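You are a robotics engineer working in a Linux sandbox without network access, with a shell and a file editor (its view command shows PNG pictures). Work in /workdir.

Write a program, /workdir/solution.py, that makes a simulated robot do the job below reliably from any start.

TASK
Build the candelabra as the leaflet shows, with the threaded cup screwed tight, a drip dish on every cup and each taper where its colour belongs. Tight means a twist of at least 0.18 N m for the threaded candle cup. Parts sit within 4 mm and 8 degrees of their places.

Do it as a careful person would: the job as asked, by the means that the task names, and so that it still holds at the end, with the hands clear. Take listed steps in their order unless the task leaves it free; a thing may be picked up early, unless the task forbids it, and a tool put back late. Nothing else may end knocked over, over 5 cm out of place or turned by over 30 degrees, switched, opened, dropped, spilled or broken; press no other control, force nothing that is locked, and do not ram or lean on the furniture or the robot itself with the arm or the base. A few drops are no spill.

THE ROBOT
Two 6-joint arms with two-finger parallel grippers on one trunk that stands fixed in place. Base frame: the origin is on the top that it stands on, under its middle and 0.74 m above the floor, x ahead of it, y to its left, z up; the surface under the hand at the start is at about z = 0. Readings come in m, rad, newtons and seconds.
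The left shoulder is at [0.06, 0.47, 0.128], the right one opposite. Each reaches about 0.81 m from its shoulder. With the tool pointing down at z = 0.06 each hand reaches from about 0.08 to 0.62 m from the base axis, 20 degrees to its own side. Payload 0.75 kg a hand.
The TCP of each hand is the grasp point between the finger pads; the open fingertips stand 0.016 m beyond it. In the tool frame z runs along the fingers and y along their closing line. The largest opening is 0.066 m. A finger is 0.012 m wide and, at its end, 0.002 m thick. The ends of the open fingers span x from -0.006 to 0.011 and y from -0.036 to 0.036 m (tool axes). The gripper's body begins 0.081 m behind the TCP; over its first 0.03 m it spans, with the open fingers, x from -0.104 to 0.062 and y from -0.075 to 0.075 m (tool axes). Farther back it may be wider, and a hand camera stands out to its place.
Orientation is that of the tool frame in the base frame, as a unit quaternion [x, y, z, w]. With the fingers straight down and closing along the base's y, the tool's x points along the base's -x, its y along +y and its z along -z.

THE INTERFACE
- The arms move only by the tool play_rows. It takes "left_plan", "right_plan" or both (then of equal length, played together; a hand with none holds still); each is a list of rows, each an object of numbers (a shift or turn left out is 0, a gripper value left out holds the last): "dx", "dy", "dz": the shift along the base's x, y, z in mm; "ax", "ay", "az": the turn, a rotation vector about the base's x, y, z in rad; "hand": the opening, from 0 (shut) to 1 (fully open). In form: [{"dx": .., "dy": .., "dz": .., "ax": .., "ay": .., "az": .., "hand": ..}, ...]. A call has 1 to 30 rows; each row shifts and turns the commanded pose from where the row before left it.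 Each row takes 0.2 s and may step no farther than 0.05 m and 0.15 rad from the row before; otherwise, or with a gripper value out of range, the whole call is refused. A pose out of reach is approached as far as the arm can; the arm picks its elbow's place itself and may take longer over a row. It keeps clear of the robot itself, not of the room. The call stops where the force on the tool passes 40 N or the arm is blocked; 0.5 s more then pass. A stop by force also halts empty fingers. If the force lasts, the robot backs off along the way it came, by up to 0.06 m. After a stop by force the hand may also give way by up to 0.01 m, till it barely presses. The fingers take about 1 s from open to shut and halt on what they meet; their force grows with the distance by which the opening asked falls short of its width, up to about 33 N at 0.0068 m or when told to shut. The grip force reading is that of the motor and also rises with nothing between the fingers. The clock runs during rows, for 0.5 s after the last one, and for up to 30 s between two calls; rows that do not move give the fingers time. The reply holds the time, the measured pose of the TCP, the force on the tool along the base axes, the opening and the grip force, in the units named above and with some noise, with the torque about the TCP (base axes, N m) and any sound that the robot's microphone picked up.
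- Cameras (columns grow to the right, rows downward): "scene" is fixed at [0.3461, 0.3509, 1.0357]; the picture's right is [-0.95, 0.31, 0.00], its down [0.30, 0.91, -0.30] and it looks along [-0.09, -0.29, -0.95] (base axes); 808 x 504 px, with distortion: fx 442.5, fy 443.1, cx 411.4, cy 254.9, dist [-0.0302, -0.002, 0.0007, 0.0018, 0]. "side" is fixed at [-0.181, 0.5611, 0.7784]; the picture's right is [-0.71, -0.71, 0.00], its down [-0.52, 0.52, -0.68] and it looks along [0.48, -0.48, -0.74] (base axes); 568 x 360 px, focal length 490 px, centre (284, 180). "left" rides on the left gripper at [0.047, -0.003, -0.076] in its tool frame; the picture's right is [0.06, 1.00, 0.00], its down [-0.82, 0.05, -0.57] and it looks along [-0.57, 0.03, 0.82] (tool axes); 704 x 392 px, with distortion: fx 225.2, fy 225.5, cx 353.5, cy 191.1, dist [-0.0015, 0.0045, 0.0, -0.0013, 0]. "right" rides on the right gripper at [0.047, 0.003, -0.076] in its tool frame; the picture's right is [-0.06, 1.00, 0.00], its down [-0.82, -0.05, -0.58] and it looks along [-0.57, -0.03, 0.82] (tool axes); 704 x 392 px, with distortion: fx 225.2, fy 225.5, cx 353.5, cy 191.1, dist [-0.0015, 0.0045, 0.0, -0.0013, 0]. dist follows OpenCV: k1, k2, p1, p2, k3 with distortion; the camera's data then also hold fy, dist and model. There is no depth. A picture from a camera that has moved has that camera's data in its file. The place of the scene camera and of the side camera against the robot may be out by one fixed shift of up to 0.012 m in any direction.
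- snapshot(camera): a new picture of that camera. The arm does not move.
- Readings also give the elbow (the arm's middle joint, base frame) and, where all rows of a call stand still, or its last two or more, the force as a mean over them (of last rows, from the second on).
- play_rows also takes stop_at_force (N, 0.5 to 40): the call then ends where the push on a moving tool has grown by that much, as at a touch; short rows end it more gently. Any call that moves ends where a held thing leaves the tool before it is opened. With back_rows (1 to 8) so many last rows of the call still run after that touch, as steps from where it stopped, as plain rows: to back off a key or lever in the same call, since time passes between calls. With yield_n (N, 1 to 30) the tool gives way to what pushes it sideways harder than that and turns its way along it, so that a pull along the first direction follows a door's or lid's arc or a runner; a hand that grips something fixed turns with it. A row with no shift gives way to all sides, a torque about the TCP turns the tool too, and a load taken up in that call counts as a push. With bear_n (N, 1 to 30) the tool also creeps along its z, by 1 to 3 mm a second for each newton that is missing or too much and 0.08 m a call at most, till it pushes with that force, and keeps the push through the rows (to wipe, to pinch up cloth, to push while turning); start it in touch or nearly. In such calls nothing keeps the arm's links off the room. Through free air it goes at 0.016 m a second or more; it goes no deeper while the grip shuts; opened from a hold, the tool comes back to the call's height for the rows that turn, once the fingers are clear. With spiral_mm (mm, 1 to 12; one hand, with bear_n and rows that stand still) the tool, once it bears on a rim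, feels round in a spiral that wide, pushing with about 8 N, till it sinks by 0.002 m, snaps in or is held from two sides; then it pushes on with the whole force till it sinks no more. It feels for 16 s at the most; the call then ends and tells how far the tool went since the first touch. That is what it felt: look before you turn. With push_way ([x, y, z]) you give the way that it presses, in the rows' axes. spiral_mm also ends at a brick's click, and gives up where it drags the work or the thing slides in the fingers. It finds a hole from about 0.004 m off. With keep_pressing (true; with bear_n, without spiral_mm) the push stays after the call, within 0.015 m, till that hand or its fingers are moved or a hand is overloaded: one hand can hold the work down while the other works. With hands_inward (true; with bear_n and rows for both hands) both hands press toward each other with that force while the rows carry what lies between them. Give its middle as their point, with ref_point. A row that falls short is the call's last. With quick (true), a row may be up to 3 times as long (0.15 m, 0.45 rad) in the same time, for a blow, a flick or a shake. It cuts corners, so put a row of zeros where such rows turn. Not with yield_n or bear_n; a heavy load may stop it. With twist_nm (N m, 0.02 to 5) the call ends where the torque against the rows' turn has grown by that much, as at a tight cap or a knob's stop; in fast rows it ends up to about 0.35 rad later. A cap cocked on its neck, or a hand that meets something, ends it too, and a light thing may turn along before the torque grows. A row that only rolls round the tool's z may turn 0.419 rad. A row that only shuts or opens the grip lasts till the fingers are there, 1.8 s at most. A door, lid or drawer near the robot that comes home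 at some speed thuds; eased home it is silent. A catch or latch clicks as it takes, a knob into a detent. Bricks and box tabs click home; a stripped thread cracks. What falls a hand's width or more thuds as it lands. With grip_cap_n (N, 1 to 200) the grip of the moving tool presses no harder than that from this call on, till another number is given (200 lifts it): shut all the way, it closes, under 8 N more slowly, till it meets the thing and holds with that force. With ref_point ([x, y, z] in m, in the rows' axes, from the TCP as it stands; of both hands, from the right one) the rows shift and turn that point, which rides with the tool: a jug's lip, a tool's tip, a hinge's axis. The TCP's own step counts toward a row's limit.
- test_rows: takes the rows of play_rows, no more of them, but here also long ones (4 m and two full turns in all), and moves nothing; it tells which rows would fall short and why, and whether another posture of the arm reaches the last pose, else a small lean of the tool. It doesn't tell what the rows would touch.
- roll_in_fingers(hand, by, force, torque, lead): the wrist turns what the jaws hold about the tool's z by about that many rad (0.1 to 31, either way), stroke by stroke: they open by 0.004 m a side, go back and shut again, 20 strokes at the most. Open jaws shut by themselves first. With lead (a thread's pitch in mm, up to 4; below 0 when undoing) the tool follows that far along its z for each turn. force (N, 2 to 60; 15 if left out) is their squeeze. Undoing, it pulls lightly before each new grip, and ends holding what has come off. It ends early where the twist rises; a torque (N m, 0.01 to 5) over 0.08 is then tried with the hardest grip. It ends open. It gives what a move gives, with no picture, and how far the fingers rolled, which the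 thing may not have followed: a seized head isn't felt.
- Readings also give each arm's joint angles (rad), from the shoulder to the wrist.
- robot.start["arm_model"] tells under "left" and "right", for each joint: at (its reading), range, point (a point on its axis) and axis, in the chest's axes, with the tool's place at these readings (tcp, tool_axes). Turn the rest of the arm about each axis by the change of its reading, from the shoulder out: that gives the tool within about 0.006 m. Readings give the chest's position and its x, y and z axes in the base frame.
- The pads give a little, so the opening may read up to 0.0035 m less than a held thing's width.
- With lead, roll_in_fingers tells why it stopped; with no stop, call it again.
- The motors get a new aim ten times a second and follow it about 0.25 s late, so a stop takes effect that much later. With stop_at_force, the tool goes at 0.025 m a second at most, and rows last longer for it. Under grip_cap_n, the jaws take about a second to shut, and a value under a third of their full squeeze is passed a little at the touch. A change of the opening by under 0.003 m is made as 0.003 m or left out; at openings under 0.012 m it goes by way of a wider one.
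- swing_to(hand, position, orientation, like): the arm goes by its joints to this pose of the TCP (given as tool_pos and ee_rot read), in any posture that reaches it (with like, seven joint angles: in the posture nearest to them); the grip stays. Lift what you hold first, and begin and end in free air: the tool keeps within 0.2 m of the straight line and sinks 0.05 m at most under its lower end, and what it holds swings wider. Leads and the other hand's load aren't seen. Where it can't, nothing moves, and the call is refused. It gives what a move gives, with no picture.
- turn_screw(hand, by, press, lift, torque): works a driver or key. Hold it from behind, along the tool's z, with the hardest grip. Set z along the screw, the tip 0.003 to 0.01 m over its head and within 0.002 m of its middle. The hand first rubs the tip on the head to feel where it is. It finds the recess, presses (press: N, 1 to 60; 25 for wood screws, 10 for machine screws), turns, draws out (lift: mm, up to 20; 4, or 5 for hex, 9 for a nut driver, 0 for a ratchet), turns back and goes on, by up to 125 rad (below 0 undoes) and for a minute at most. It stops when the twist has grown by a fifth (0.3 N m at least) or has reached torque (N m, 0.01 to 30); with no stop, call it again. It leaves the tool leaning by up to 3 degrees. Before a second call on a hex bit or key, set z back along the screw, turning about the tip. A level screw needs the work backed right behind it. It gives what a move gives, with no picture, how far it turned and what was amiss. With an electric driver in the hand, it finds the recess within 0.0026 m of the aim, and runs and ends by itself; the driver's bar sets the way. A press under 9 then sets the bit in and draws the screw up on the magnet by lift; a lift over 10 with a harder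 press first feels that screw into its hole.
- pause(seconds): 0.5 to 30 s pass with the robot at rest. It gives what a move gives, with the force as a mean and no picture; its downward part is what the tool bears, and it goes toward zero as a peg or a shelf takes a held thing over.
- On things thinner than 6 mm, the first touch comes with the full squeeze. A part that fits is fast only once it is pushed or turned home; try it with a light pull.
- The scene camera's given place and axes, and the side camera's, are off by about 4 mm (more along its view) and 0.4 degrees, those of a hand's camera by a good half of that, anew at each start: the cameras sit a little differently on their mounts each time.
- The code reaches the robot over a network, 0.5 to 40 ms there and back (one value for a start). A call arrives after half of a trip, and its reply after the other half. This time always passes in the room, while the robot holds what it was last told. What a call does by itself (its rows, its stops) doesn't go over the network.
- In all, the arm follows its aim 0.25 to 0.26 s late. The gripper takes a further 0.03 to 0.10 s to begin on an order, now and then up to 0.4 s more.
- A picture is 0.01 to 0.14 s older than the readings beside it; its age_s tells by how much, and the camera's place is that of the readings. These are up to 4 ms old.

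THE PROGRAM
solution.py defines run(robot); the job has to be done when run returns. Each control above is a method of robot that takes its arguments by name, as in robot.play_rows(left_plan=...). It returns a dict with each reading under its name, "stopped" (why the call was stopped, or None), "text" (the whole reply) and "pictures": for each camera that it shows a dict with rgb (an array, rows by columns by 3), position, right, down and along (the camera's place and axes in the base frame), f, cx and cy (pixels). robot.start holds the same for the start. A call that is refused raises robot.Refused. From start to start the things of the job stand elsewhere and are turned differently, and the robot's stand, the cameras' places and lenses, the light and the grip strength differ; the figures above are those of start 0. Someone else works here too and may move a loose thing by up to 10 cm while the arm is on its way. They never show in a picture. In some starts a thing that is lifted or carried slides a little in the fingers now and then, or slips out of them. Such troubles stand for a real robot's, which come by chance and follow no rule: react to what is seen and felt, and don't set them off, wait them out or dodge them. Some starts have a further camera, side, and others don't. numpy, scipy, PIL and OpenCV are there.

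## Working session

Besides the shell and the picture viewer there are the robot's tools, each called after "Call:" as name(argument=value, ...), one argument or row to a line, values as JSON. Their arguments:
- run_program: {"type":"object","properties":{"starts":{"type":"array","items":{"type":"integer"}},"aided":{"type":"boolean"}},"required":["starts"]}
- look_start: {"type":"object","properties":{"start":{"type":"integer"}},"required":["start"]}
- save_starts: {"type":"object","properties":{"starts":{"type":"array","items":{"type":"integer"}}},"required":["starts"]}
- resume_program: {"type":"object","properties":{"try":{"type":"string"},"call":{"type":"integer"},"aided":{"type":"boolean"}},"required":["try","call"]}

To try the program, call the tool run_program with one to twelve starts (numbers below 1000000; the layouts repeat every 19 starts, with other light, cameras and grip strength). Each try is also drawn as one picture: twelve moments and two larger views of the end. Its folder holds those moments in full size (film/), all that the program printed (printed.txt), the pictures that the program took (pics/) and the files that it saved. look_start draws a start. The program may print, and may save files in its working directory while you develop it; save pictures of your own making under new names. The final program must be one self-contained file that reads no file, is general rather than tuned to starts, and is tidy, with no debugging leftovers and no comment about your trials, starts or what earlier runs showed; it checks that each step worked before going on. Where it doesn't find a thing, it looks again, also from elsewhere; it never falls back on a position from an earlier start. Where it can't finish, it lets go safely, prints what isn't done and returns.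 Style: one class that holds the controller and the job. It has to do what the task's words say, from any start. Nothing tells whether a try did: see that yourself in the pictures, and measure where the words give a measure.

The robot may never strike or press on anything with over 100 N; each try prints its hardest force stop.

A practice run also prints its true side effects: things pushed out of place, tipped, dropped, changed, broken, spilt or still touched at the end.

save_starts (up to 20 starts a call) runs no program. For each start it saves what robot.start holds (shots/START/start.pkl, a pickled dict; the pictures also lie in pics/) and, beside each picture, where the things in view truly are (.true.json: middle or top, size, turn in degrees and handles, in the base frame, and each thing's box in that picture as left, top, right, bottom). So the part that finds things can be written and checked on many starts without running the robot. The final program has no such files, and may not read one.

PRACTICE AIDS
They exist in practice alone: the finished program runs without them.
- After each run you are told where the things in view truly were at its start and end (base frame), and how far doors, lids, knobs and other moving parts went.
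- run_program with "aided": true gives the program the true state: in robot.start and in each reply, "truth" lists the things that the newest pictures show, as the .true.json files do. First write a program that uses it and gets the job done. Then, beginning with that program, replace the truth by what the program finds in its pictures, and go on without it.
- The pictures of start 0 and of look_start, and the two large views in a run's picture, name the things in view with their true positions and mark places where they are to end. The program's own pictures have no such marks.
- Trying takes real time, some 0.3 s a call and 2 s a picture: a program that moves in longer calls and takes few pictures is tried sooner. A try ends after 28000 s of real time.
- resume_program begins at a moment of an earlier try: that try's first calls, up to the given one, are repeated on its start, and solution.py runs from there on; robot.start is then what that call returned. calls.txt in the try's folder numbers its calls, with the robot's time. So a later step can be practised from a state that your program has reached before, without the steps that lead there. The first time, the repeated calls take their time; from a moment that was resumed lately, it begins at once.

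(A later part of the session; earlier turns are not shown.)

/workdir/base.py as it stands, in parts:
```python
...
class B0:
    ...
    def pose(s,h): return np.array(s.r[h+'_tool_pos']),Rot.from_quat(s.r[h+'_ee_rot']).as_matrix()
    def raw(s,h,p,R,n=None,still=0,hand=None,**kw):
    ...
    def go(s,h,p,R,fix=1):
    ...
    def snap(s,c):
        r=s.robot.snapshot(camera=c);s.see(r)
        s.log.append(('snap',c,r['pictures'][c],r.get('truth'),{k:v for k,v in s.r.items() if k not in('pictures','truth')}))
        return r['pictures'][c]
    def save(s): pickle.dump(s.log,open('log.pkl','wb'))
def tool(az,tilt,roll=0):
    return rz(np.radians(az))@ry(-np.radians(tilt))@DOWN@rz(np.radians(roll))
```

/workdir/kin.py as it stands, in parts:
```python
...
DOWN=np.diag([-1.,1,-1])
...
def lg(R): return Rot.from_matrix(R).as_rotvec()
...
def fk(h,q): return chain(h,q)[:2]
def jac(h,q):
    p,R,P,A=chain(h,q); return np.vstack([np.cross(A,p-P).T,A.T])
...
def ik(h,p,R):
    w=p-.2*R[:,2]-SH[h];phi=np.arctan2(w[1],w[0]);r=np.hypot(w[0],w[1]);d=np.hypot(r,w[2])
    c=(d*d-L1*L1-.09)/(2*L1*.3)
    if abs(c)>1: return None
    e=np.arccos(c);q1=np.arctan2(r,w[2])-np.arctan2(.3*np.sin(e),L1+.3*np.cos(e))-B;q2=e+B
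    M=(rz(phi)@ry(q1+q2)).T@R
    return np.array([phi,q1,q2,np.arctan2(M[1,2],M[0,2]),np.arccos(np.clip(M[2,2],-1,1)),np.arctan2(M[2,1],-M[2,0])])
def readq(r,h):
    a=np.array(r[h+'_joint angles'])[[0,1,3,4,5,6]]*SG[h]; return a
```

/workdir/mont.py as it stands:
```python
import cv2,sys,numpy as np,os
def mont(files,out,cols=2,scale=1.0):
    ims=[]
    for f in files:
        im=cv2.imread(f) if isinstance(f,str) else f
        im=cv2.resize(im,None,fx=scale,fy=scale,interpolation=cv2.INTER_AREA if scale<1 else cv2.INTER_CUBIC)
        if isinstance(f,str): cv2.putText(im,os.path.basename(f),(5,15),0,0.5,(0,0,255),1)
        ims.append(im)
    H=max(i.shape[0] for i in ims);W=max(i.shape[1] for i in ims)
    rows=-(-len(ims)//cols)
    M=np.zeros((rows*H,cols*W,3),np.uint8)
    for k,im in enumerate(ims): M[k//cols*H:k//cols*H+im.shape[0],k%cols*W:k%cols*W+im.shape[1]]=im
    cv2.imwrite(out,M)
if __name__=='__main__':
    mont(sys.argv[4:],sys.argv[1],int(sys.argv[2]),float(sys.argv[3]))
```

```bash
cd /workdir && cat > a1.py <<'E'
from kin import *
import pickle,sys
np.set_printoptions(precision=1,suppress=True,linewidth=170,floatmode='fixed')
log=pickle.load(open(sys.argv[1]+'/log.pkl','rb'))
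last={};n=0
for e in log:
    if e[0]!='move':continue
    _,h,p,R,r,nn,still=e
    qc=ik(h,p,R);q=readq(r,h)
    if h in last and h==sys.argv[2]:
        print('dcmd',np.clip((qc-last[h][0])*1000,-99,99),'dq',np.clip((q-last[h][1])*1000,-99,99),'e',(qc-q)*1000,still)
        n+=1
        if n>42:break
    last[h]=(qc,q)
E
python3 a1.py runs/005_start2 left; python3 mont.py v/a.png 2 1 $(ls runs/005_start3/pics/*right.png | tail -6)
```

```text
dcmd [ -0.5 -15.0  21.3  11.2 -13.2   2.4] dq [ 12.0 -14.0  13.0   2.0   0.0  12.0] e [-14.4 -17.2  30.1  21.2 -26.2  -8.5] 0
dcmd [-99.0  90.6  99.0  72.5 -99.0 -99.0] dq [-99.0  49.0  99.0  89.0 -99.0 -99.0] e [ -4.9  24.4  10.0   4.7 -14.9 -12.0] 0
dcmd [0.0 0.0 0.0 0.0 0.0 0.0] dq [-2.0  1.0  1.0  1.0 -2.0 -2.0] e [ -2.9  23.4   9.0   3.7 -12.9 -10.0] 4
dcmd [ 1.2 -6.0  0.9  2.9  7.0 -3.6] dq [ -2.0   0.0   0.0   6.0   0.0 -10.0] e [ 0.3 17.3  9.9  0.6 -5.9 -3.7] 0
dcmd [-17.1 -10.3  17.4   6.6  -2.8 -14.5] dq [-14.0   0.0  11.0   1.0   2.0 -14.0] e [ -2.8   7.1  16.2   6.2 -10.8  -4.1] 0
dcmd [ -1.3   1.6  -2.4  -7.3  12.1 -10.4] dq [ -7.0   0.0   3.0   2.0   3.0 -14.0] e [ 3.0  8.7 10.9 -3.1 -1.7 -0.5] 0
dcmd [-78.0 -30.1  24.9   1.6  12.0 -79.7] dq [-75.0 -15.0  23.0   0.0  13.0 -75.0] e [-0.0 -6.4 12.7 -1.5 -2.7 -5.2] 0
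dcmd [-11.4  35.6 -21.7  15.3   4.0 -17.7] dq [-15.0   8.0  -3.0  12.0   3.0 -25.0] e [ 3.6 21.2 -6.0  1.8 -1.7  2.2] 0
dcmd [-99.0  99.0 -66.4  53.5 -99.0  99.0] dq [-99.0  99.0 -67.0  30.0 -99.0  99.0] e [-15.8   9.2  -5.4  25.3 -12.3 -27.3] 0
dcmd [ 99.0 -99.0  99.0 -99.0  99.0 -99.0] dq [ 99.0 -99.0  99.0 -99.0  99.0 -99.0] e [ 20.9   0.1  11.3 -19.7  -5.2  14.0] 0
dcmd [0.0 0.0 0.0 0.0 0.0 0.0] dq [ 0.0 -2.0  0.0  0.0  0.0 -5.0] e [ 20.9   2.1  11.3 -19.7  -5.2  19.0] 4
dcmd [ 45.3  -0.2  -3.3 -32.4   4.2  49.4] dq [ 42.0  -2.0   1.0 -28.0   2.0  40.0] e [ 24.2   4.0   7.0 -24.1  -3.0  28.4] 0
dcmd [-22.4  25.2 -26.6  15.7  -8.7 -18.2] dq [-10.0  14.0 -19.0   7.0  -2.0 -11.0] e [ 11.7  15.2  -0.5 -15.4  -9.7  21.2] 0
dcmd [ 22.6  -6.7  14.6 -21.7 -12.8  26.5] dq [ 24.0   0.0   2.0 -20.0 -14.0  39.0] e [ 10.4   8.4  12.0 -17.1  -8.5   8.7] 0
dcmd [ 44.2  -3.2  31.6 -26.4 -15.2  48.6] dq [ 38.0  -2.0  28.0 -21.0 -14.0  37.0] e [ 16.6   7.3  15.6 -22.6  -9.7  20.3] 0
dcmd [ 0.0 -9.2  0.4  2.4 12.0 16.1] dq [11.0  0.0  3.0 -7.0  0.0 27.0] e [  5.6  -1.9  13.0 -13.2   2.2   9.4] 0
dcmd [ 46.6  99.0 -99.0  74.0  99.0  99.0] dq [ 63.0  99.0 -99.0  40.0  99.0  99.0] e [-10.7  -1.9  13.0  20.8 -30.6  -3.9] 0
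dcmd [-99.0 -99.0  99.0 -50.0  -0.6   4.4] dq [-99.0 -99.0  99.0 -47.0  -9.0  21.0] e [-20.9 -25.5  26.2  17.8 -22.2 -20.5] 0
dcmd [0.0 0.0 0.0 0.0 0.0 0.0] dq [-1.0 -9.0  5.0  0.0  0.0  0.0] e [-19.9 -16.5  21.2  17.8 -22.2 -20.5] 4
dcmd [ 33.2   7.7  -3.1 -16.8   2.2  54.3] dq [ 27.0  -2.0   0.0 -16.0   7.0  51.0] e [-13.7  -6.7  18.0  17.0 -27.0 -17.2] 0
dcmd [-14.0  -6.7  32.0   9.9 -27.8 -20.9] dq [  0.0   0.0  23.0   2.0 -19.0  -7.0] e [-27.8 -13.4  27.0  24.9 -35.9 -31.0] 0
dcmd [-2.8 -6.8 -8.8  7.5 13.2 12.7] dq [-1.0 -1.0  0.0  8.0  1.0  7.0] e [-29.6 -19.2  18.2  24.4 -23.6 -25.3] 0
dcmd [ 44.4  25.1   1.0  -2.3 -25.3  36.7] dq [ 38.0   1.0   2.0   0.0 -14.0  44.0] e [-23.2   4.9  17.2  22.2 -34.9 -32.7] 0
dcmd [-14.2  -3.0   8.8  13.4  -9.8 -19.9] dq [ -7.0   0.0   0.0   7.0 -12.0 -16.0] e [-30.4   1.9  26.1  28.6 -32.7 -36.6] 0
dcmd [ 99.0  99.0 -99.0   1.9 -77.0 -99.0] dq [ 99.0  99.0 -99.0  46.0 -99.0 -99.0] e [ 15.9  11.9 -10.5 -15.5   0.3   4.5] 0
dcmd [-27.2 -99.0  99.0  99.0 -99.0  99.0] dq [  4.0 -99.0  99.0  87.0 -99.0  99.0] e [-15.3 -21.7  14.3  28.9 -18.8 -31.2] 0
dcmd [-99.0  99.0 -99.0 -99.0  99.0 -99.0] dq [-99.0  99.0 -99.0 -99.0  99.0 -99.0] e [-12.3 -15.7  28.8  20.8 -21.5  -6.5] 0
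dcmd [0.0 0.0 0.0 0.0 0.0 0.0] dq [ -2.0  11.0 -18.0   0.0   7.0  -2.0] e [-10.3 -26.7  46.8  20.8 -28.5  -4.5] 4
dcmd [  1.8  17.7 -28.4  -0.6  15.9  13.2] dq [  0.0  10.0 -14.0  -1.0  10.0  12.0] e [ -8.5 -19.0  32.4  21.1 -22.6  -3.3] 0
dcmd [  5.9   8.8   7.0  -0.6 -25.6 -10.5] dq [  2.0   7.0   9.0   0.0 -26.0 -10.0] e [ -4.6 -17.2  30.3  20.5 -22.2  -3.9] 0
dcmd [ -2.6 -21.5  59.9  -8.3 -34.3  -2.5] dq [  0.0   2.0  80.0  -6.0 -50.0  -2.0] e [ -7.2 -40.6  10.2  18.2  -6.5  -4.4] 0
dcmd [  0.4   8.3 -28.8 -15.3  35.4  -6.9] dq [  0.0  -2.0 -19.0 -12.0  31.0  -3.0] e [ -6.8 -30.4   0.4  14.9  -2.1  -8.3] 0
dcmd [-3.8 -2.6  5.2  0.8 -2.0 -5.3] dq [-2.0  0.0 -5.0  0.0  5.0 -4.0] e [ -8.7 -32.9  10.6  15.6  -9.0  -9.6] 0
dcmd [ 99.0 -99.0  99.0  99.0 -99.0 -99.0] dq [ 99.0 -99.0  99.0  99.0 -99.0 -99.0] e [ 26.5  -9.5   9.3 -14.6  -8.6  11.3] 0
dcmd [-23.6  44.8 -51.1 -99.0 -99.0 -49.7] dq [-14.0  18.0 -34.0 -99.0 -99.0 -61.0] e [ 17.0  17.3  -7.8 -29.9 -18.1  22.6] 0
dcmd [-99.0  99.0 -99.0  88.1  99.0  99.0] dq [-99.0  99.0 -99.0  34.0  99.0  99.0] e [-16.3  -2.7   4.0  24.1 -14.2  -8.7] 0
dcmd [0.0 0.0 0.0 0.0 0.0 0.0] dq [-6.0  2.0 -1.0  5.0  0.0  3.0] e [-10.3  -4.7   5.0  19.1 -14.2 -11.7] 4
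dcmd [ 7.2 14.0 -7.5 -7.1 20.7 16.6] dq [ 4.0 14.0 -7.0 -4.0 19.0 14.0] e [ -7.1  -4.7   4.5  16.0 -12.5  -9.1] 0
dcmd [ 10.8  16.4 -19.5 -23.2   4.4  18.6] dq [ 14.0  14.0 -16.0 -26.0   4.0  23.0] e [-10.3  -2.3   1.0  18.8 -12.1 -13.6] 0
dcmd [ -1.3 -10.0  19.2   3.3 -14.3   1.2] dq [ 2.0  1.0  0.0 -2.0  0.0  0.0] e [-13.6 -13.3  20.2  24.1 -26.4 -12.4] 0
dcmd [-17.9  -8.1  14.6  -1.8  -9.8 -14.6] dq [-14.0   0.0  12.0   2.0 -13.0  -7.0] e [-17.6 -21.5  22.8  20.3 -23.2 -19.9] 0
dcmd [ 3.5  1.8 -0.7 -0.1 -8.5 16.7] dq [ -2.0   0.0   5.0   0.0 -12.0   3.0] e [-12.1 -19.7  17.1  20.2 -19.7  -6.2] 0
dcmd [-95.5 -99.0  99.0  99.0 -99.0 -99.0] dq [-98.0 -99.0  99.0  99.0 -99.0 -99.0] e [ -9.6 -29.2  16.4  23.5  -4.6 -23.5] 0
```

View /workdir/v/a.png

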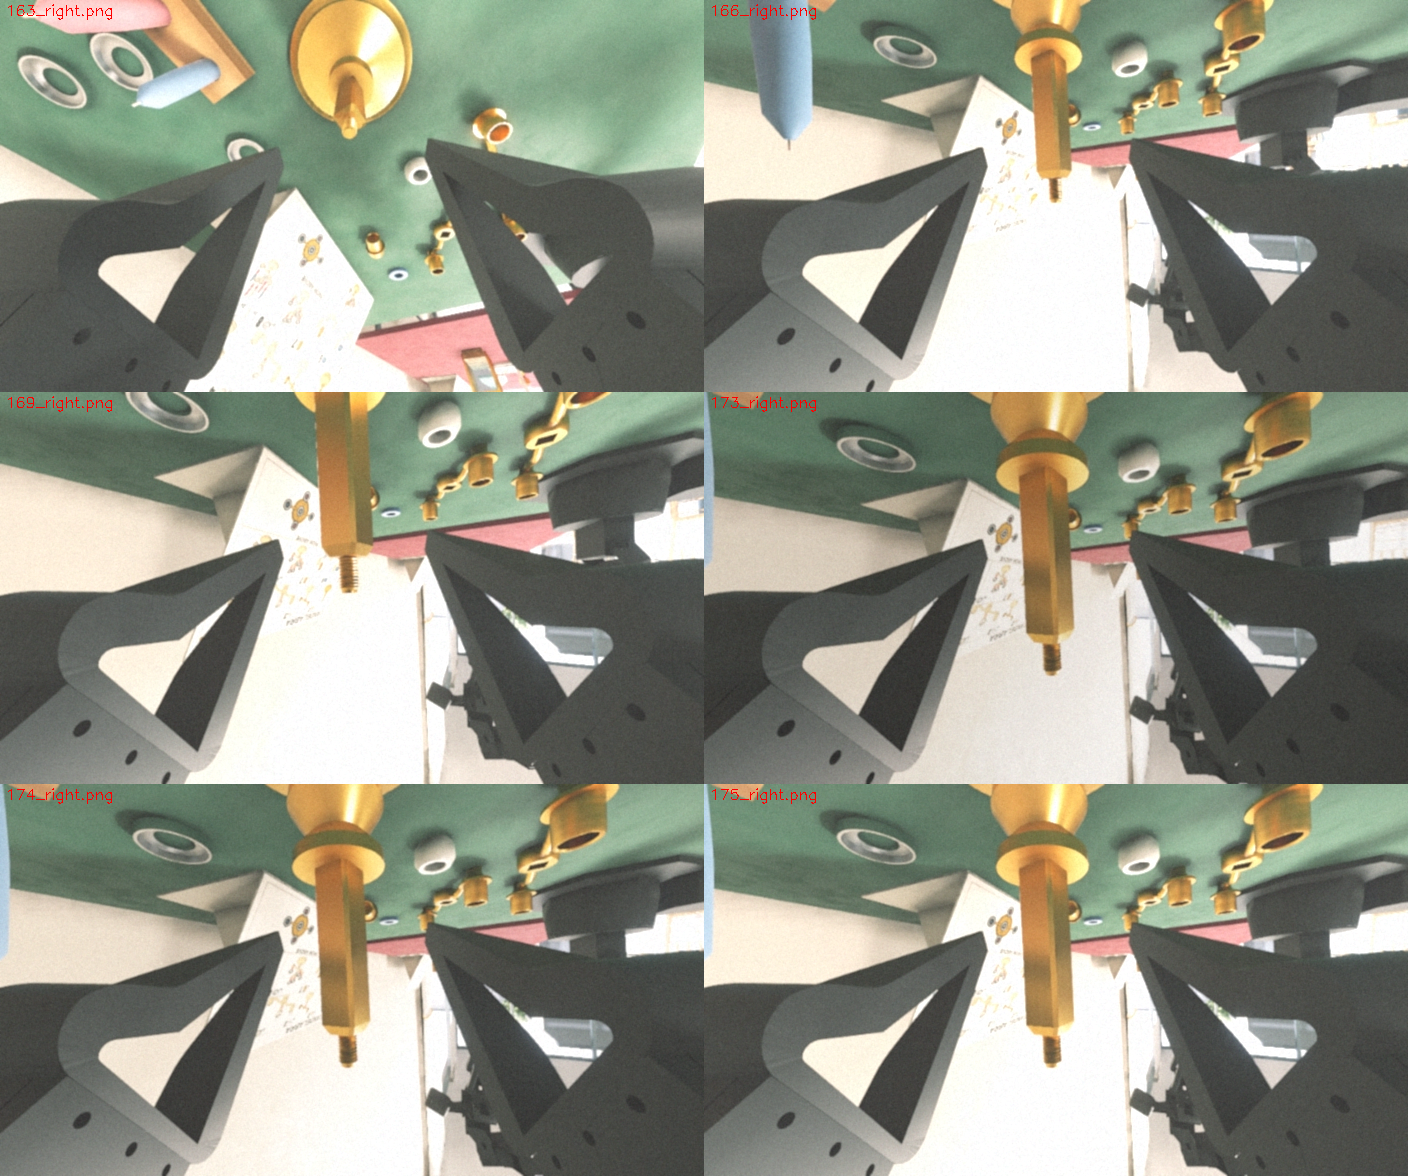

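```bash
cd /workdir && cat > a1.py <<'E'
from kin import *
import pickle,sys
np.set_printoptions(precision=1,suppress=True,linewidth=170,floatmode='fixed')
log=pickle.load(open(sys.argv[1]+'/log.pkl','rb'))
last={};n=0
f=lambda v:' '.join('%6.1f'%x for x in np.clip(v,-99,99))
for e in log:
    if e[0]!='move':continue
    _,h,p,R,r,nn,still=e
    pm=np.array(r[h+'_tool_pos']);Rm=Rot.from_quat(r[h+'_ee_rot']).as_matrix()
    if h in last and h==sys.argv[2]:
        l=last[h]
        print('dc',f((p-l[0])*1000),'| dm',f((pm-l[1])*1000),'| e',f((p-pm)*1000),'|',f(lg(R@Rm.T)*1000),'| F',f(r[h+'_wrist_force']),nn,still,round(r['time_s']-t,1))
        n+=1
        if n>34:break
    last[h]=(p,pm);t=r['time_s']
E
python3 a1.py runs/005_start2 left
```

```text
dc   -2.2    2.3   -3.3 | dm   -3.0    3.0   -0.5 | e   -1.4    1.6   -6.1 |   18.0  -14.0   -2.0 | F    4.6   -0.6    4.7 1 0 0.8
dc   40.4  -72.1  -68.1 | dm   36.0  -68.8  -64.8 | e    3.0   -1.7   -9.4 |   11.3   15.6    4.3 | F    1.0    1.4    3.5 5 0 1.6
dc    0.0    0.0    0.0 | dm    0.0   -0.5   -0.9 | e    3.0   -1.2   -8.5 |   10.7   17.6    4.3 | F   -0.4    0.9    3.6 1 4 1.6
dc   -1.6    1.7    1.1 | dm    0.1    0.9   -0.1 | e    1.3   -0.4   -7.3 |    7.7   18.2    3.1 | F    0.1    1.0    1.1 1 0 0.8
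dc   -4.4   -1.0   -2.9 | dm   -2.9   -1.8   -3.5 | e   -0.2    0.5   -6.6 |   10.3    9.2   -2.1 | F    2.0   -1.0    2.6 1 0 0.7
dc   -2.3   -0.8    0.0 | dm   -2.0   -0.9   -1.1 | e   -0.6    0.6   -5.5 |    5.2   17.2    1.9 | F    2.7   -0.6    2.2 1 0 0.8
dc  -16.3  -11.3   -1.0 | dm  -14.2  -11.4   -3.8 | e   -2.7    0.6   -2.8 |   -1.2    6.2    1.8 | F    5.9   -3.6    2.2 1 0 0.7
dc    6.4   -3.3   -1.1 | dm    0.1   -1.9   -0.6 | e    3.6   -0.8   -3.3 |    7.5   11.2    1.5 | F   -3.2    2.3   -4.7 1 0 0.8
dc   22.8  -99.0   -1.0 | dm   24.9  -99.0   -5.0 | e    1.5   -4.9    0.7 |   -2.8  -16.4    2.5 | F   -3.9    4.1   -2.7 15 0 3.6
dc  -72.5   99.0   26.8 | dm  -70.6   99.0   32.4 | e   -0.4    0.5   -4.8 |   -4.5   16.7    3.3 | F    3.6   -3.3    3.7 16 0 3.8
dc    0.0    0.0    0.0 | dm   -0.4    0.3   -0.3 | e    0.0    0.2   -4.5 |   -4.8   13.6   -0.9 | F    2.3   -2.4    2.3 1 4 1.6
dc    1.8    2.7    1.0 | dm    1.3    2.5   -0.3 | e    0.5    0.3   -3.3 |   -4.8   12.9   -8.0 | F    0.7   -1.5   -1.3 1 0 0.7
dc    5.3   -6.4    5.5 | dm    2.9   -3.1    4.4 | e    2.9   -3.0   -2.2 |   -3.0    5.9   -9.7 | F   -2.1    3.1   -3.0 1 0 0.8
dc    0.2    0.8   -2.9 | dm    2.5   -0.4    1.3 | e    0.5   -1.8   -6.4 |   -1.6   18.0   -2.4 | F   -0.6   -0.9    3.9 1 0 0.7
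dc    1.4    4.6   -9.9 | dm    1.8    3.7   -9.5 | e    0.2   -0.9   -6.8 |   -2.8   17.7   -5.2 | F   -0.1    0.1    4.2 1 0 0.8
dc   -2.4    2.3    0.8 | dm    0.4    1.0   -1.1 | e   -2.7    0.3   -5.0 |   -0.2   14.8   -4.7 | F    1.8   -2.5    2.8 1 0 0.7
dc   99.0  -75.7  -10.2 | dm   99.0  -73.7  -12.5 | e    3.1   -1.7   -2.7 |    8.9  -28.4   -6.1 | F   -5.9    3.5   -4.2 20 0 4.6
dc  -99.0   66.1   -4.9 | dm  -99.0   62.2   -3.2 | e   -1.9    2.2   -4.3 |   -2.4  -24.6    1.6 | F    3.5   -3.8    2.2 8 0 2.2
dc    0.0    0.0    0.0 | dm   -1.4    1.4   -0.4 | e   -0.5    0.8   -3.9 |   -0.8  -23.5    1.6 | F    3.6   -4.4    2.5 1 4 1.6
dc    2.6    0.8   -0.3 | dm    0.4    2.1   -0.2 | e    1.8   -0.5   -4.0 |   -1.8  -21.7    7.0 | F   -1.3    0.8   -2.9 1 0 0.8
dc   -0.8    0.2   -8.6 | dm    0.3   -0.1   -6.5 | e    0.6   -0.2   -6.1 |    0.2  -30.0    5.6 | F    3.4   -1.4    2.9 1 0 0.7
dc   -0.4    2.0    3.7 | dm    0.4    1.5   -0.3 | e   -0.1    0.3   -2.1 |   -4.4  -34.0   -1.7 | F    2.0   -2.7   -1.2 1 0 0.8
dc   10.5   -0.7   -4.1 | dm    7.3    2.9    0.2 | e    3.1   -3.3   -6.4 |    3.9  -21.0   12.2 | F   -2.1    0.6    0.1 1 0 0.7
dc    0.1    0.0   -2.1 | dm    2.0   -2.0   -0.2 | e    1.2   -1.3   -8.4 |   12.7  -19.7    5.5 | F    0.2    0.5    3.5 1 0 0.8
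dc   99.0  -42.0   23.5 | dm   99.0  -43.8   16.4 | e    3.9    0.6   -1.3 |  -11.5   11.6   10.9 | F   -4.5    3.1   -4.2 25 0 5.6
dc  -17.6   25.9   23.7 | dm  -11.9   25.7   18.9 | e   -1.7    0.8    3.5 |   -2.3  -31.7   10.9 | F    4.8   -3.7    2.7 19 0 4.4
dc  -74.1  -99.0  -16.2 | dm  -73.4  -99.0  -12.4 | e   -2.4   -0.3   -0.4 |    2.1  -18.6    0.6 | F   -5.3    9.8   -6.5 10 0 2.6
dc    0.0    0.0    0.0 | dm   -0.1   -1.5    0.2 | e   -2.3    1.2   -0.6 |    2.2  -21.4    0.6 | F   -5.4   11.3   -6.8 1 4 1.6
dc    1.5   -1.3   -0.7 | dm    0.1   -0.4   -1.0 | e   -0.9    0.4   -0.3 |    0.7  -21.6    0.3 | F   -6.4   12.6   -6.5 1 0 0.7
dc    5.0   -3.5   -6.3 | dm    2.7   -4.7   -6.6 | e    1.4    1.5   -0.0 |    0.3  -22.4    6.8 | F    2.0   -4.1    4.2 1 0 0.8
dc   -3.5    0.5   -6.4 | dm    0.2   -1.6  -24.0 | e   -2.3    3.6   17.6 |  -24.7  -33.9    0.4 | F    7.2  -13.4    5.0 1 0 0.7
dc   -3.8    1.4    4.2 | dm   -4.0    2.7    6.6 | e   -2.1    2.3   15.2 |  -21.9  -27.0    2.7 | F   -2.1    3.5   -5.4 1 0 0.8
dc   -1.8   -0.4   -0.2 | dm   -0.9   -0.3    1.7 | e   -2.9    2.2   13.3 |  -19.3  -28.7    4.4 | F   -2.1    4.7   -4.5 1 0 0.7
dc    0.7   99.0   -2.7 | dm   -2.0   99.0   11.9 | e   -0.2    3.8   -1.4 |  -14.3   -0.7   13.3 | F    5.1   -2.0    2.1 23 0 5.2
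dc   30.3  -66.2   20.7 | dm   23.8  -58.4   19.9 | e    6.2   -4.0   -0.6 |  -25.2    1.0   -3.9 | F   -4.6    1.7   -3.9 3 0 1.2
```

```bash
cd /workdir && cat > e2.py <<'E'
def run(robot):
    b=B0(robot)
    f=lambda v:' '.join('%6.1f'%x for x in v)
    h='left'
    b.go('right',[.25,-.45,.3],DOWN,fix=0)
    for p,R in(([.30,.15,.22],tool(-50,15,30)),):
        b.go(h,np.array(p),R,fix=0);b.raw(h,*b.cmd[h],still=4)
        q0=ik(h,*b.cmd[h]);m0=ik(h,*b.pose(h))
        for d in [0,4,8,12,16,20,24,28,32,28,24,20,16,12,8,4,0,-4,-8,-8,20,20,-8,-8,4,10,10]:
            b.raw(h,*fk(h,q0+d*.001),still=2)
            q=ik(h,*b.pose(h))
            tau=jac(h,q).T@np.r_[b.r[h+'_wrist_force'],b.r[h+'_ft_torque']]
            print('%3d'%d,f((readq(b.r,h)-m0)*1000),'|',f(tau*10),b.r['time_s'])
    b.save()
E
cat kin.py base.py e2.py > solution.py
```

```text
(no output)
```

Call:
run_program(
  starts=[2],
)

```text
start 2: the program ran to its end; ended at 39 s after 30 calls; force stops 0; side effects: none; picture: runs/006_start2/film.png
truly, at the start (base frame, m): candelabra foot middle [0.279, 0.058, 0.085], turned 9.0 degrees; long candelabra arm middle [0.303, 0.345, 0.023], turned -4.0 degrees; china bead middle [0.118, 0.264, 0.012], turned -80.0 degrees; short candelabra arm middle [0.411, 0.15, 0.023], turned -92.0 degrees; china collar middle [0.321, 0.477, 0.005], turned -28.0 degrees; drip dish middle [0.333, 0.229, 0.006], turned 40.0 degrees; blue taper middle [0.419, -0.035, 0.068], turned -4.0 degrees; drip dish middle [0.049, -0.13, 0.006], turned 162.0 degrees; blue taper middle [0.407, -0.191, 0.068], turned -4.0 degrees; drip dish middle [0.251, -0.178, 0.006], turned -34.0 degrees; pink taper middle [0.403, -0.243, 0.068], turned -4.0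 degrees; drip dish middle [0.249, -0.307, 0.006], turned 11.0 degrees; pink taper middle [0.415, -0.087, 0.068], turned -4.0 degrees; drip dish middle [0.153, -0.081, 0.006], turned 87.0 degrees; cream taper middle [0.411, -0.139, 0.068], turned -4.0 degrees; threaded candle cup middle [0.163, 0.175, 0.019], turned -165.0 degrees
truly, at the end (base frame, m): candelabra foot middle [0.279, 0.058, 0.085], turned 9.0 degrees; long candelabra arm middle [0.303, 0.345, 0.023], turned -4.0 degrees; china bead middle [0.118, 0.264, 0.012], turned -80.0 degrees; short candelabra arm middle [0.411, 0.15, 0.023], turned -92.0 degrees; china collar middle [0.321, 0.477, 0.005], turned -28.0 degrees; drip dish middle [0.333, 0.229, 0.006], turned 40.0 degrees; blue taper middle [0.419, -0.035, 0.068], turned -4.0 degrees; drip dish middle [0.049, -0.13, 0.006], turned 162.0 degrees; blue taper middle [0.407, -0.191, 0.068], turned -4.0 degrees; drip dish middle [0.251, -0.178, 0.006], turned -34.0 degrees; pink taper middle [0.403, -0.243, 0.068], turned -4.0 degrees; drip dish middle [0.249, -0.307, 0.006], turned 11.0 degrees; pink taper middle [0.415, -0.087, 0.068], turned -4.0 degrees; drip dish middle [0.153, -0.081, 0.006], turned 87.0 degrees; cream taper middle [0.411, -0.139, 0.068], turned -4.0 degrees; threaded candle cup middle [0.163, 0.175, 0.019], turned -165.0 degrees
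-19.0   -1.2  -11.4    0.0 8.6
  4    0.3   -0.8    2.5    4.0    0.8   -0.3 |   -5.6   -0.2  -18.5   -3.1  -13.9   -0.4 9.8
  8    7.3   -0.8    4.5    4.0    7.8    6.7 |    1.8   -2.8  -11.1    0.5   -7.5   -0.3 10.9
 12   14.3   -0.8    9.5    4.0    7.8   11.7 |   -1.5   -2.8  -16.3   -0.9  -11.4   -0.0 12.1
 16   18.3   -0.8   11.5    7.0   14.8   15.7 |   -2.2   -7.9  -18.9   -1.4  -10.5   -0.1 13.2
 20   18.3   -0.8   16.5   16.0   18.8   15.7 |   -3.5   -6.5  -11.8   -2.2   -6.8    0.0 14.4
 24   23.3   -0.8   20.5   18.0   25.8   18.7 |   -1.0   -6.2   -3.0   -1.2   -0.6   -0.3 15.5
 28   25.3   -0.8   28.5   28.0   25.8   22.7 |    0.0   -6.5   -0.7    0.2    1.2    0.1 16.7
 32   28.3   -0.8   30.5   30.0   28.8   25.7 |   -1.4  -11.8  -11.5   -1.1   -3.0   -0.5 17.8
 28   28.3    0.2   30.5   28.0   30.8   25.7 |    2.4    2.1   16.2    1.2    9.3   -0.4 19.0
 24   26.3    0.2   30.5   23.0   28.8   25.7 |   -1.4    1.9   12.8   -0.1    9.3    0.5 20.1
 20   19.3    0.2   27.5   23.0   27.8   17.7 |   -1.3    8.6   20.1   -1.2   10.1   -0.1 21.3
 16   18.3    0.2   21.5   18.0   21.8   17.7 |    1.7    6.5   13.7    1.5    8.2    0.3 22.4
 12   18.3    0.2   21.5   12.0   16.8   17.7 |   -0.4    4.8    7.5    0.4    4.5   -0.2 23.6
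  8   16.3    0.2   20.5    5.0   14.8   15.7 |    2.1   11.2   15.3    1.8    6.7    0.3 24.7
  4   11.3    0.2   13.5    0.0    4.8   10.7 |    0.8    9.5    7.7    1.1    2.1    0.6 25.9
  0    2.3    0.2    6.5    0.0    4.8    1.7 |    1.7    9.9   13.1    0.8    4.6   -0.0 27.0
 -4    0.3   -0.8    4.5   -3.0   -2.2   -0.3 |    3.4   11.0    5.4    2.0   -0.8    0.3 28.2
 -8   -4.7   -0.8   -2.5   -7.0   -2.2   -5.3 |    1.6   11.6    8.1    1.5    0.7    0.4 29.3
 -8   -6.7   -0.8   -2.5   -7.0   -2.2   -5.3 |    1.5   14.4   11.0    1.4    1.5    0.1 30.5
 20   21.3   -2.8   18.5   16.0   18.8   22.7 |    1.3   -6.3  -13.4   -0.2   -8.0   -0.3 31.6
 20   23.3   -2.8   18.5   18.0   18.8   22.7 |   -2.4   -5.0  -11.6   -1.6   -7.1   -0.3 32.8
 -8   -1.7   -9.8    7.5   -8.0   -6.2   -0.3 |   -1.6   13.8   11.3   -0.2    2.1    0.4 33.9
 -8   -2.7   -9.8    7.5   -8.0   -6.2   -0.3 |    2.9   13.3    9.0    1.9    0.5    0.0 35.1
  4    7.3  -11.8    7.5   -1.0   -0.2    8.7 |    2.5   -1.1  -13.3    0.6  -10.1   -0.3 36.2
 10   14.3  -11.8    9.5    4.0    7.8   13.7 |   -3.6   -2.1   -8.0   -2.3   -6.1   -0.3 37.4
 10   14.3  -11.8    9.5    4.0    9.8   13.7 |   -1.6   -1.5   -6.5   -1.4   -5.3   -0.6 38.5
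```

```bash
cd /workdir
cat > e3.py <<'E'
def run(robot):
    b=B0(robot)
    b.go('right',[.25,-.45,.3],DOWN,fix=0);b.go('left',[.25,.45,.3],DOWN,fix=0);b.snap('scene')
    def grip(h,v,**kw):
        b.raw(h,*b.cmd[h],n=1,hand=v,still=4,**kw);print(h,b.r[h+'_finger_gap'],b.r[h+'_gripper_force'])
    def show(h,name,pos,az,z):
        o='right' if h=='left' else 'left';sg=1 if h=='left' else -1
        x,y=pos[:2];R=tool(az,0)
        b.go(h,[x,y,.22],R,fix=0);b.go(h,[x,y,z+.04],R);b.snap(h);b.go(h,[x,y,z],R);b.snap(h)
        grip(h,0,grip_cap_n=15);b.snap(h);print(name)
        b.go(h,[x,y,.24],R,fix=0)
        P=np.array([.22,sg*.12,.27])
        b.go(h,P,tool(0,0),fix=0);b.snap(h)
        A=90*sg
        b.go(o,P-[0,sg*.10,-.0],tool(A,55),fix=0)
        b.go(o,P-[0,sg*(.07),.02 if 'taper' in name else 0],tool(A,55));b.snap(o)
        b.go(o,P-[0,sg*.2,0],tool(A,55),fix=0)
        b.go(h,P,tool(-A,80));
        b.go(o,P-[0,sg*(.125 if 'taper' in name else .05),0],tool(A,55));b.snap(o)
        b.go(o,P-[0,sg*.2,0],tool(A,55),fix=0)
        b.go(h,P,tool(0,0),fix=0)
        b.go(h,[x,y,.24],R,fix=0);b.go(h,[x,y,z+.04],R);b.go(h,[x,y,z+.001],R);grip(h,1);b.go(h,[x,y,.24],R,fix=0)
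    T=b.truth
    show('left','short',T['short candelabra arm']['centre'],T['short candelabra arm']['yaw'],.019)
    show('left','bead',T['china bead']['centre'],0,.019)
    show('left','collar',T['china collar']['centre'],0,.018)
    show('left','cup',T['threaded candle cup']['centre'],T['threaded candle cup']['yaw']-90,.021)
    b.go('left',[.25,.45,.3],DOWN,fix=0);b.go('right',[.25,-.2,.25],DOWN,fix=0)
    show('right','dish',[.312,-.201],0,.018)
    show('right','taper',[.42,-.227],90,.105)
    b.save()
E
cat kin.py base.py e3.py > solution.py
```

```text
(no output)
```

Call:
run_program(
  starts=[3],
  aided=true,
)

```text
start 3: the program ran to its end; ended at 260 s after 191 calls; force stops 0; side effects: none; picture: runs/007_start3/film.png
truly, at the start (base frame, m): candelabra foot middle [0.297, 0.002, 0.085], turned 3.0 degrees; long candelabra arm middle [0.179, 0.248, 0.023], turned 90.0 degrees; china bead middle [0.28, 0.169, 0.012], turned 37.0 degrees; short candelabra arm middle [0.285, 0.327, 0.023], turned 58.0 degrees; china collar middle [0.421, 0.433, 0.005], turned 78.0 degrees; drip dish middle [0.48, 0.027, 0.006], turned 74.0 degrees; blue taper middle [0.42, -0.071, 0.068], turned 0.0 degrees; drip dish middle [0.312, -0.201, 0.006], turned -159.0 degrees; blue taper middle [0.42, -0.227, 0.068], turned 0.0 degrees; drip dish middle [0.594, -0.148, 0.006], turned -112.0 degrees; pink taper middle [0.42, -0.279, 0.068], turned 0.0 degrees; drip dish middle [0.143, -0.089, 0.006], turned -4.0 degrees; pink taper middle [0.42, -0.123, 0.068], turned 0.0 degrees; drip dish middle [0.508, -0.122, 0.006], turned 144.0 degrees; cream taper middle [0.42, -0.175, 0.068], turned 0.0 degrees; threaded candle cup middle [0.412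, 0.289, 0.019], turned 72.0 degrees
truly, at the end (base frame, m): candelabra foot middle [0.297, 0.002, 0.085], turned 3.0 degrees; long candelabra arm middle [0.179, 0.248, 0.023], turned 90.0 degrees; china bead middle [0.277, 0.172, 0.012], turned 35.0 degrees; short candelabra arm middle [0.282, 0.323, 0.023], turned 56.0 degrees; china collar middle [0.42, 0.434, 0.005], turned 77.0 degrees; drip dish middle [0.48, 0.027, 0.006], turned 74.0 degrees; blue taper middle [0.42, -0.071, 0.068], turned -1.0 degrees; drip dish middle [0.311, -0.2, 0.006], turned -158.0 degrees; blue taper middle [0.419, -0.227, 0.068], turned -6.0 degrees; drip dish middle [0.594, -0.148, 0.006], turned -112.0 degrees; pink taper middle [0.418, -0.279, 0.068], turned 0.0 degrees; drip dish middle [0.143, -0.089, 0.006], turned -4.0 degrees; pink taper middle [0.419, -0.123, 0.068], turned -1.0 degrees; drip dish middle [0.508, -0.122, 0.006], turned 144.0 degrees; cream taper middle [0.419, -0.175, 0.068], turned 0.0 degrees; threaded candle cup middle [0.415, 0.286, 0.019], turned -19.0 degrees
left 0.0356 13.1
short
left 0.0659 0.1
left 0.0365 13.8
bead
left 0.0657 0.1
left 0.0419 14.4
collar
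left 0.0658 0.1
left 0.0458 13.9
cup
left 0.0658 0.1
right 0.0529 13.6
dish
right 0.0658 0.1
right 0.0167 14.2
taper
right 0.0659 0.0
```

```bash
cd /workdir && cat > lg.py <<'E'
import pickle,cv2,numpy as np
from mont import mont
def snaps(run): return [e for e in pickle.load(open(f'runs/{run}/log.pkl','rb')) if e[0]=='snap']
def bgr(e): return np.ascontiguousarray(e[2]['rgb'][:,:,::-1])
def crop(im,x0,y0,x1,y1,s,label=None,flip=False):
    c=cv2.resize(im[y0:y1,x0:x1],None,fx=s,fy=s,interpolation=cv2.INTER_CUBIC)
    if flip: c=np.ascontiguousarray(c[::-1,::-1])
    if label is not None: cv2.putText(c,str(label),(4,16),0,.6,(0,0,255),2)
    return c
E
python3 -c "
from lg import *
S=snaps('007_start3');print(len(S),[e[1][0] for e in S])
mont([crop(bgr(S[1+6*k+j]),200,0,510,260,1.25,1+6*k+j) for k in range(6) for j in (2,3,4,5)],'v/a.png',4)
"
```

```text
37 ['s', 'l', 'l', 'l', 'l', 'r', 'r', 'l', 'l', 'l', 'l', 'r', 'r', 'l', 'l', 'l', 'l', 'r', 'r', 'l', 'l', 'l', 'l', 'r', 'r', 'r', 'r', 'r', 'r', 'l', 'l', 'r', 'r', 'r', 'r', 'l', 'l']
```

View /workdir/v/a.png

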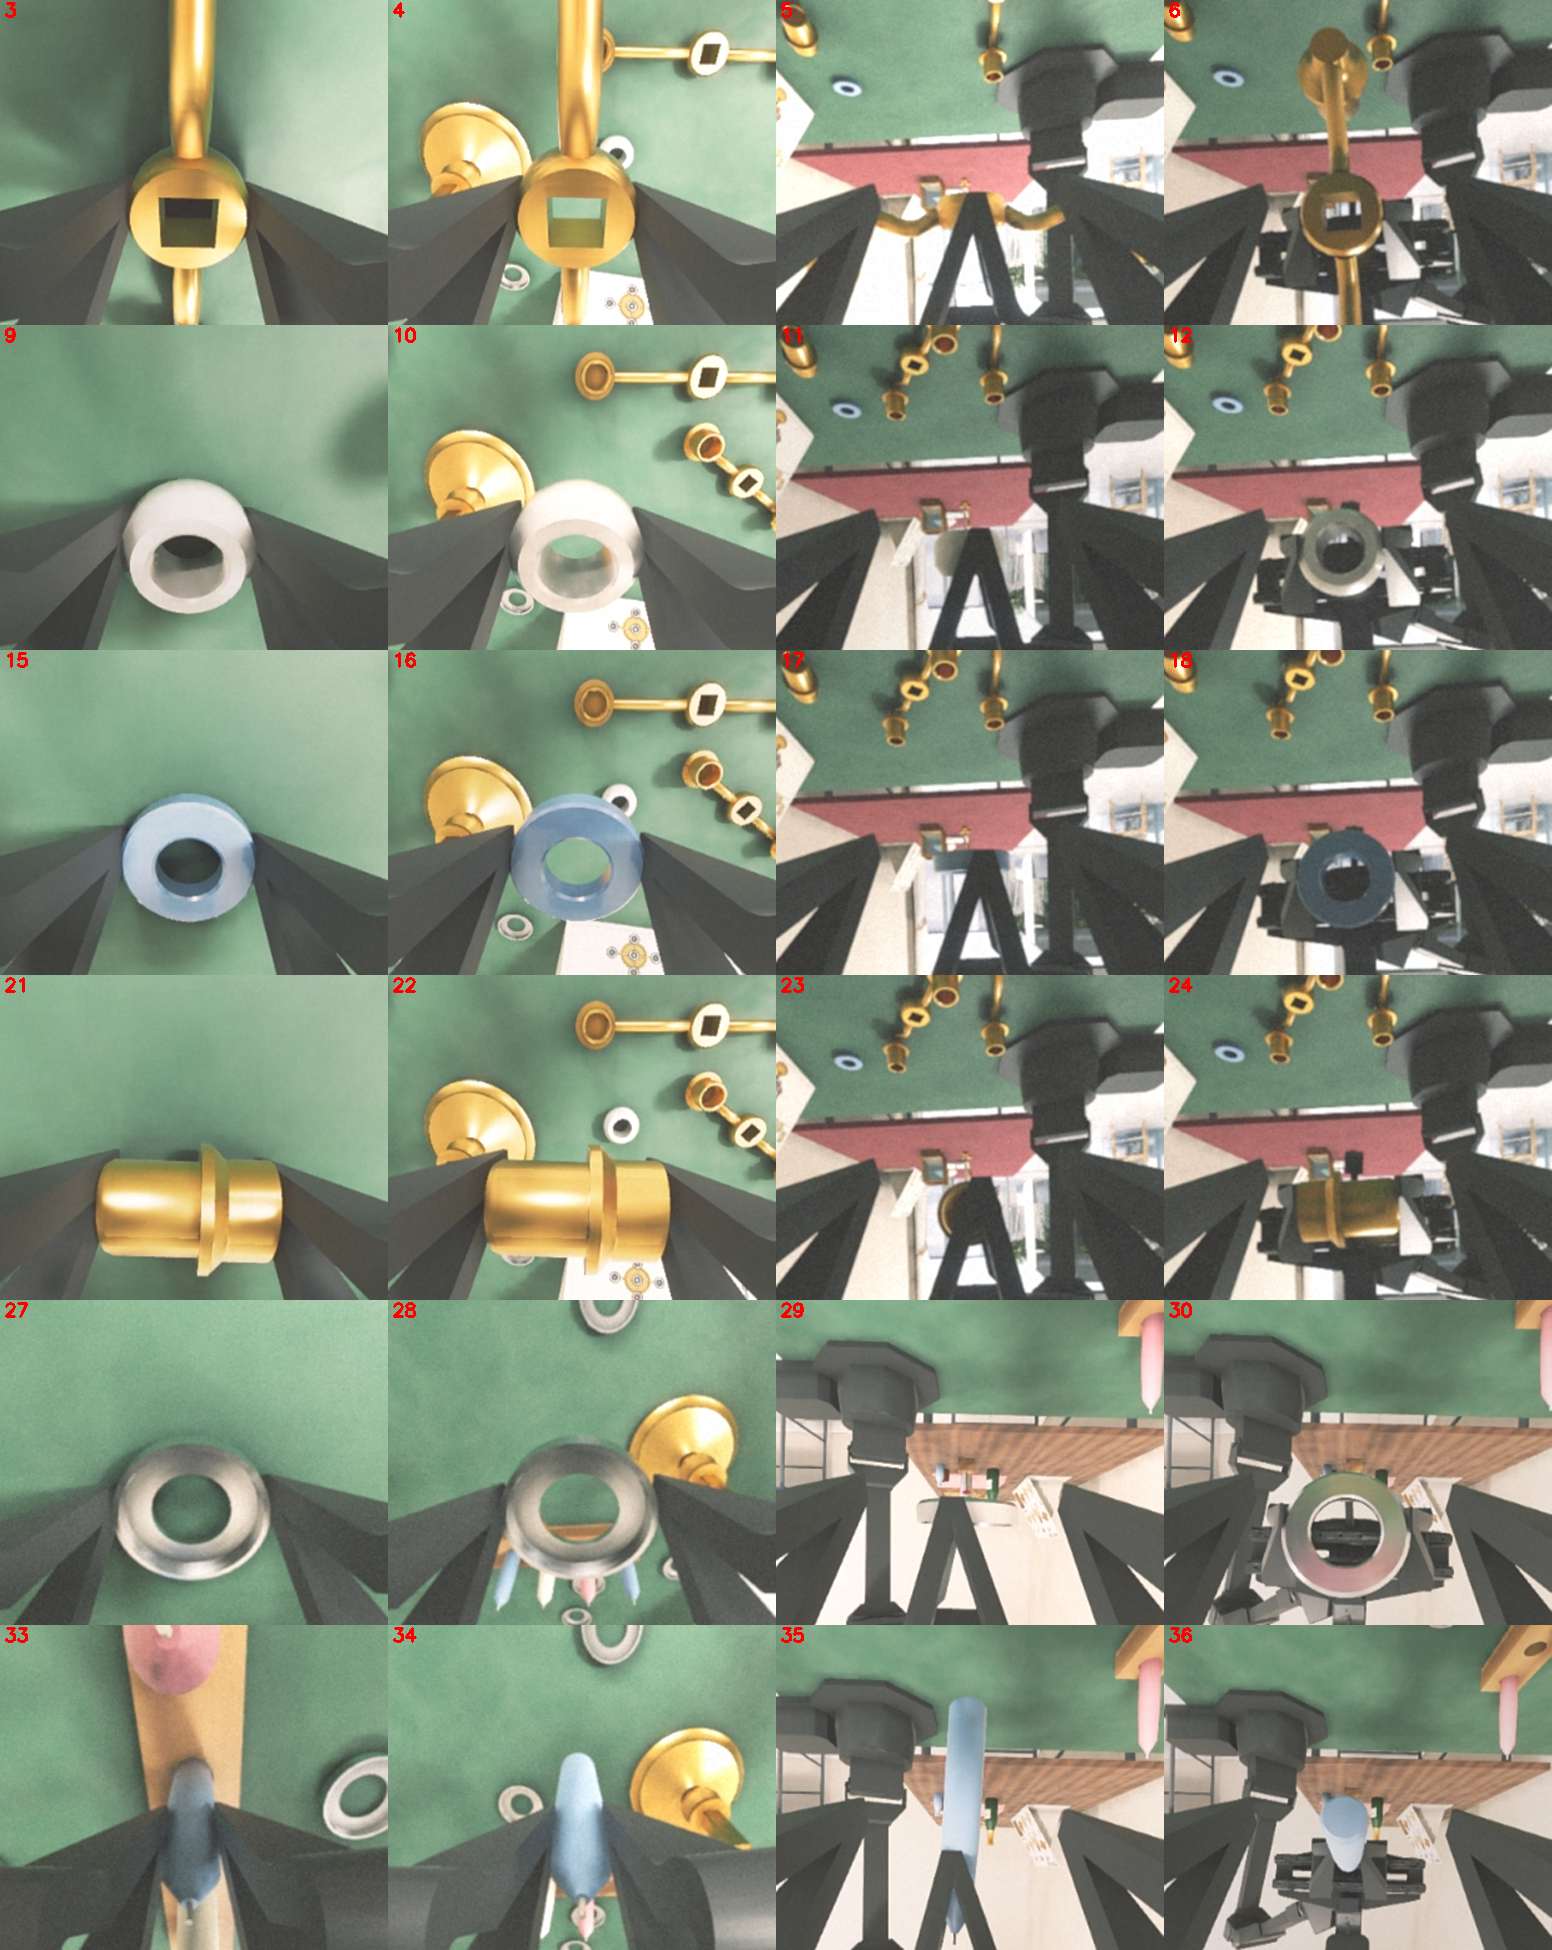

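```bash
cd /workdir && python3 -c "
from lg import *
S=snaps('007_start3');S2=snaps('005_start3')
L=[crop(bgr(S[6]),290,10,390,230,4,6),crop(bgr(S[35]),300,40,400,260,4,35),crop(bgr(S2[-3]),295,60,395,290,3.8,'post'),crop(bgr(S2[-3]),440,0,640,150,2,'arm',True)]
mont(L,'v/a.png',4)
L=[crop(bgr(S[21]),265,125,440,250,3,21),crop(bgr(S[29]),300,140,405,200,5,29),crop(bgr(S[30]),285,130,405,250,3.2,30),crop(bgr(S[11]),315,150,395,215,6,11),crop(bgr(S[5]),270,140,445,200,3,5),crop(bgr(S[12]),295,135,395,225,4.2,12)]
mont(L,'v/b.png',3)
"
```

```text
(no output)
```

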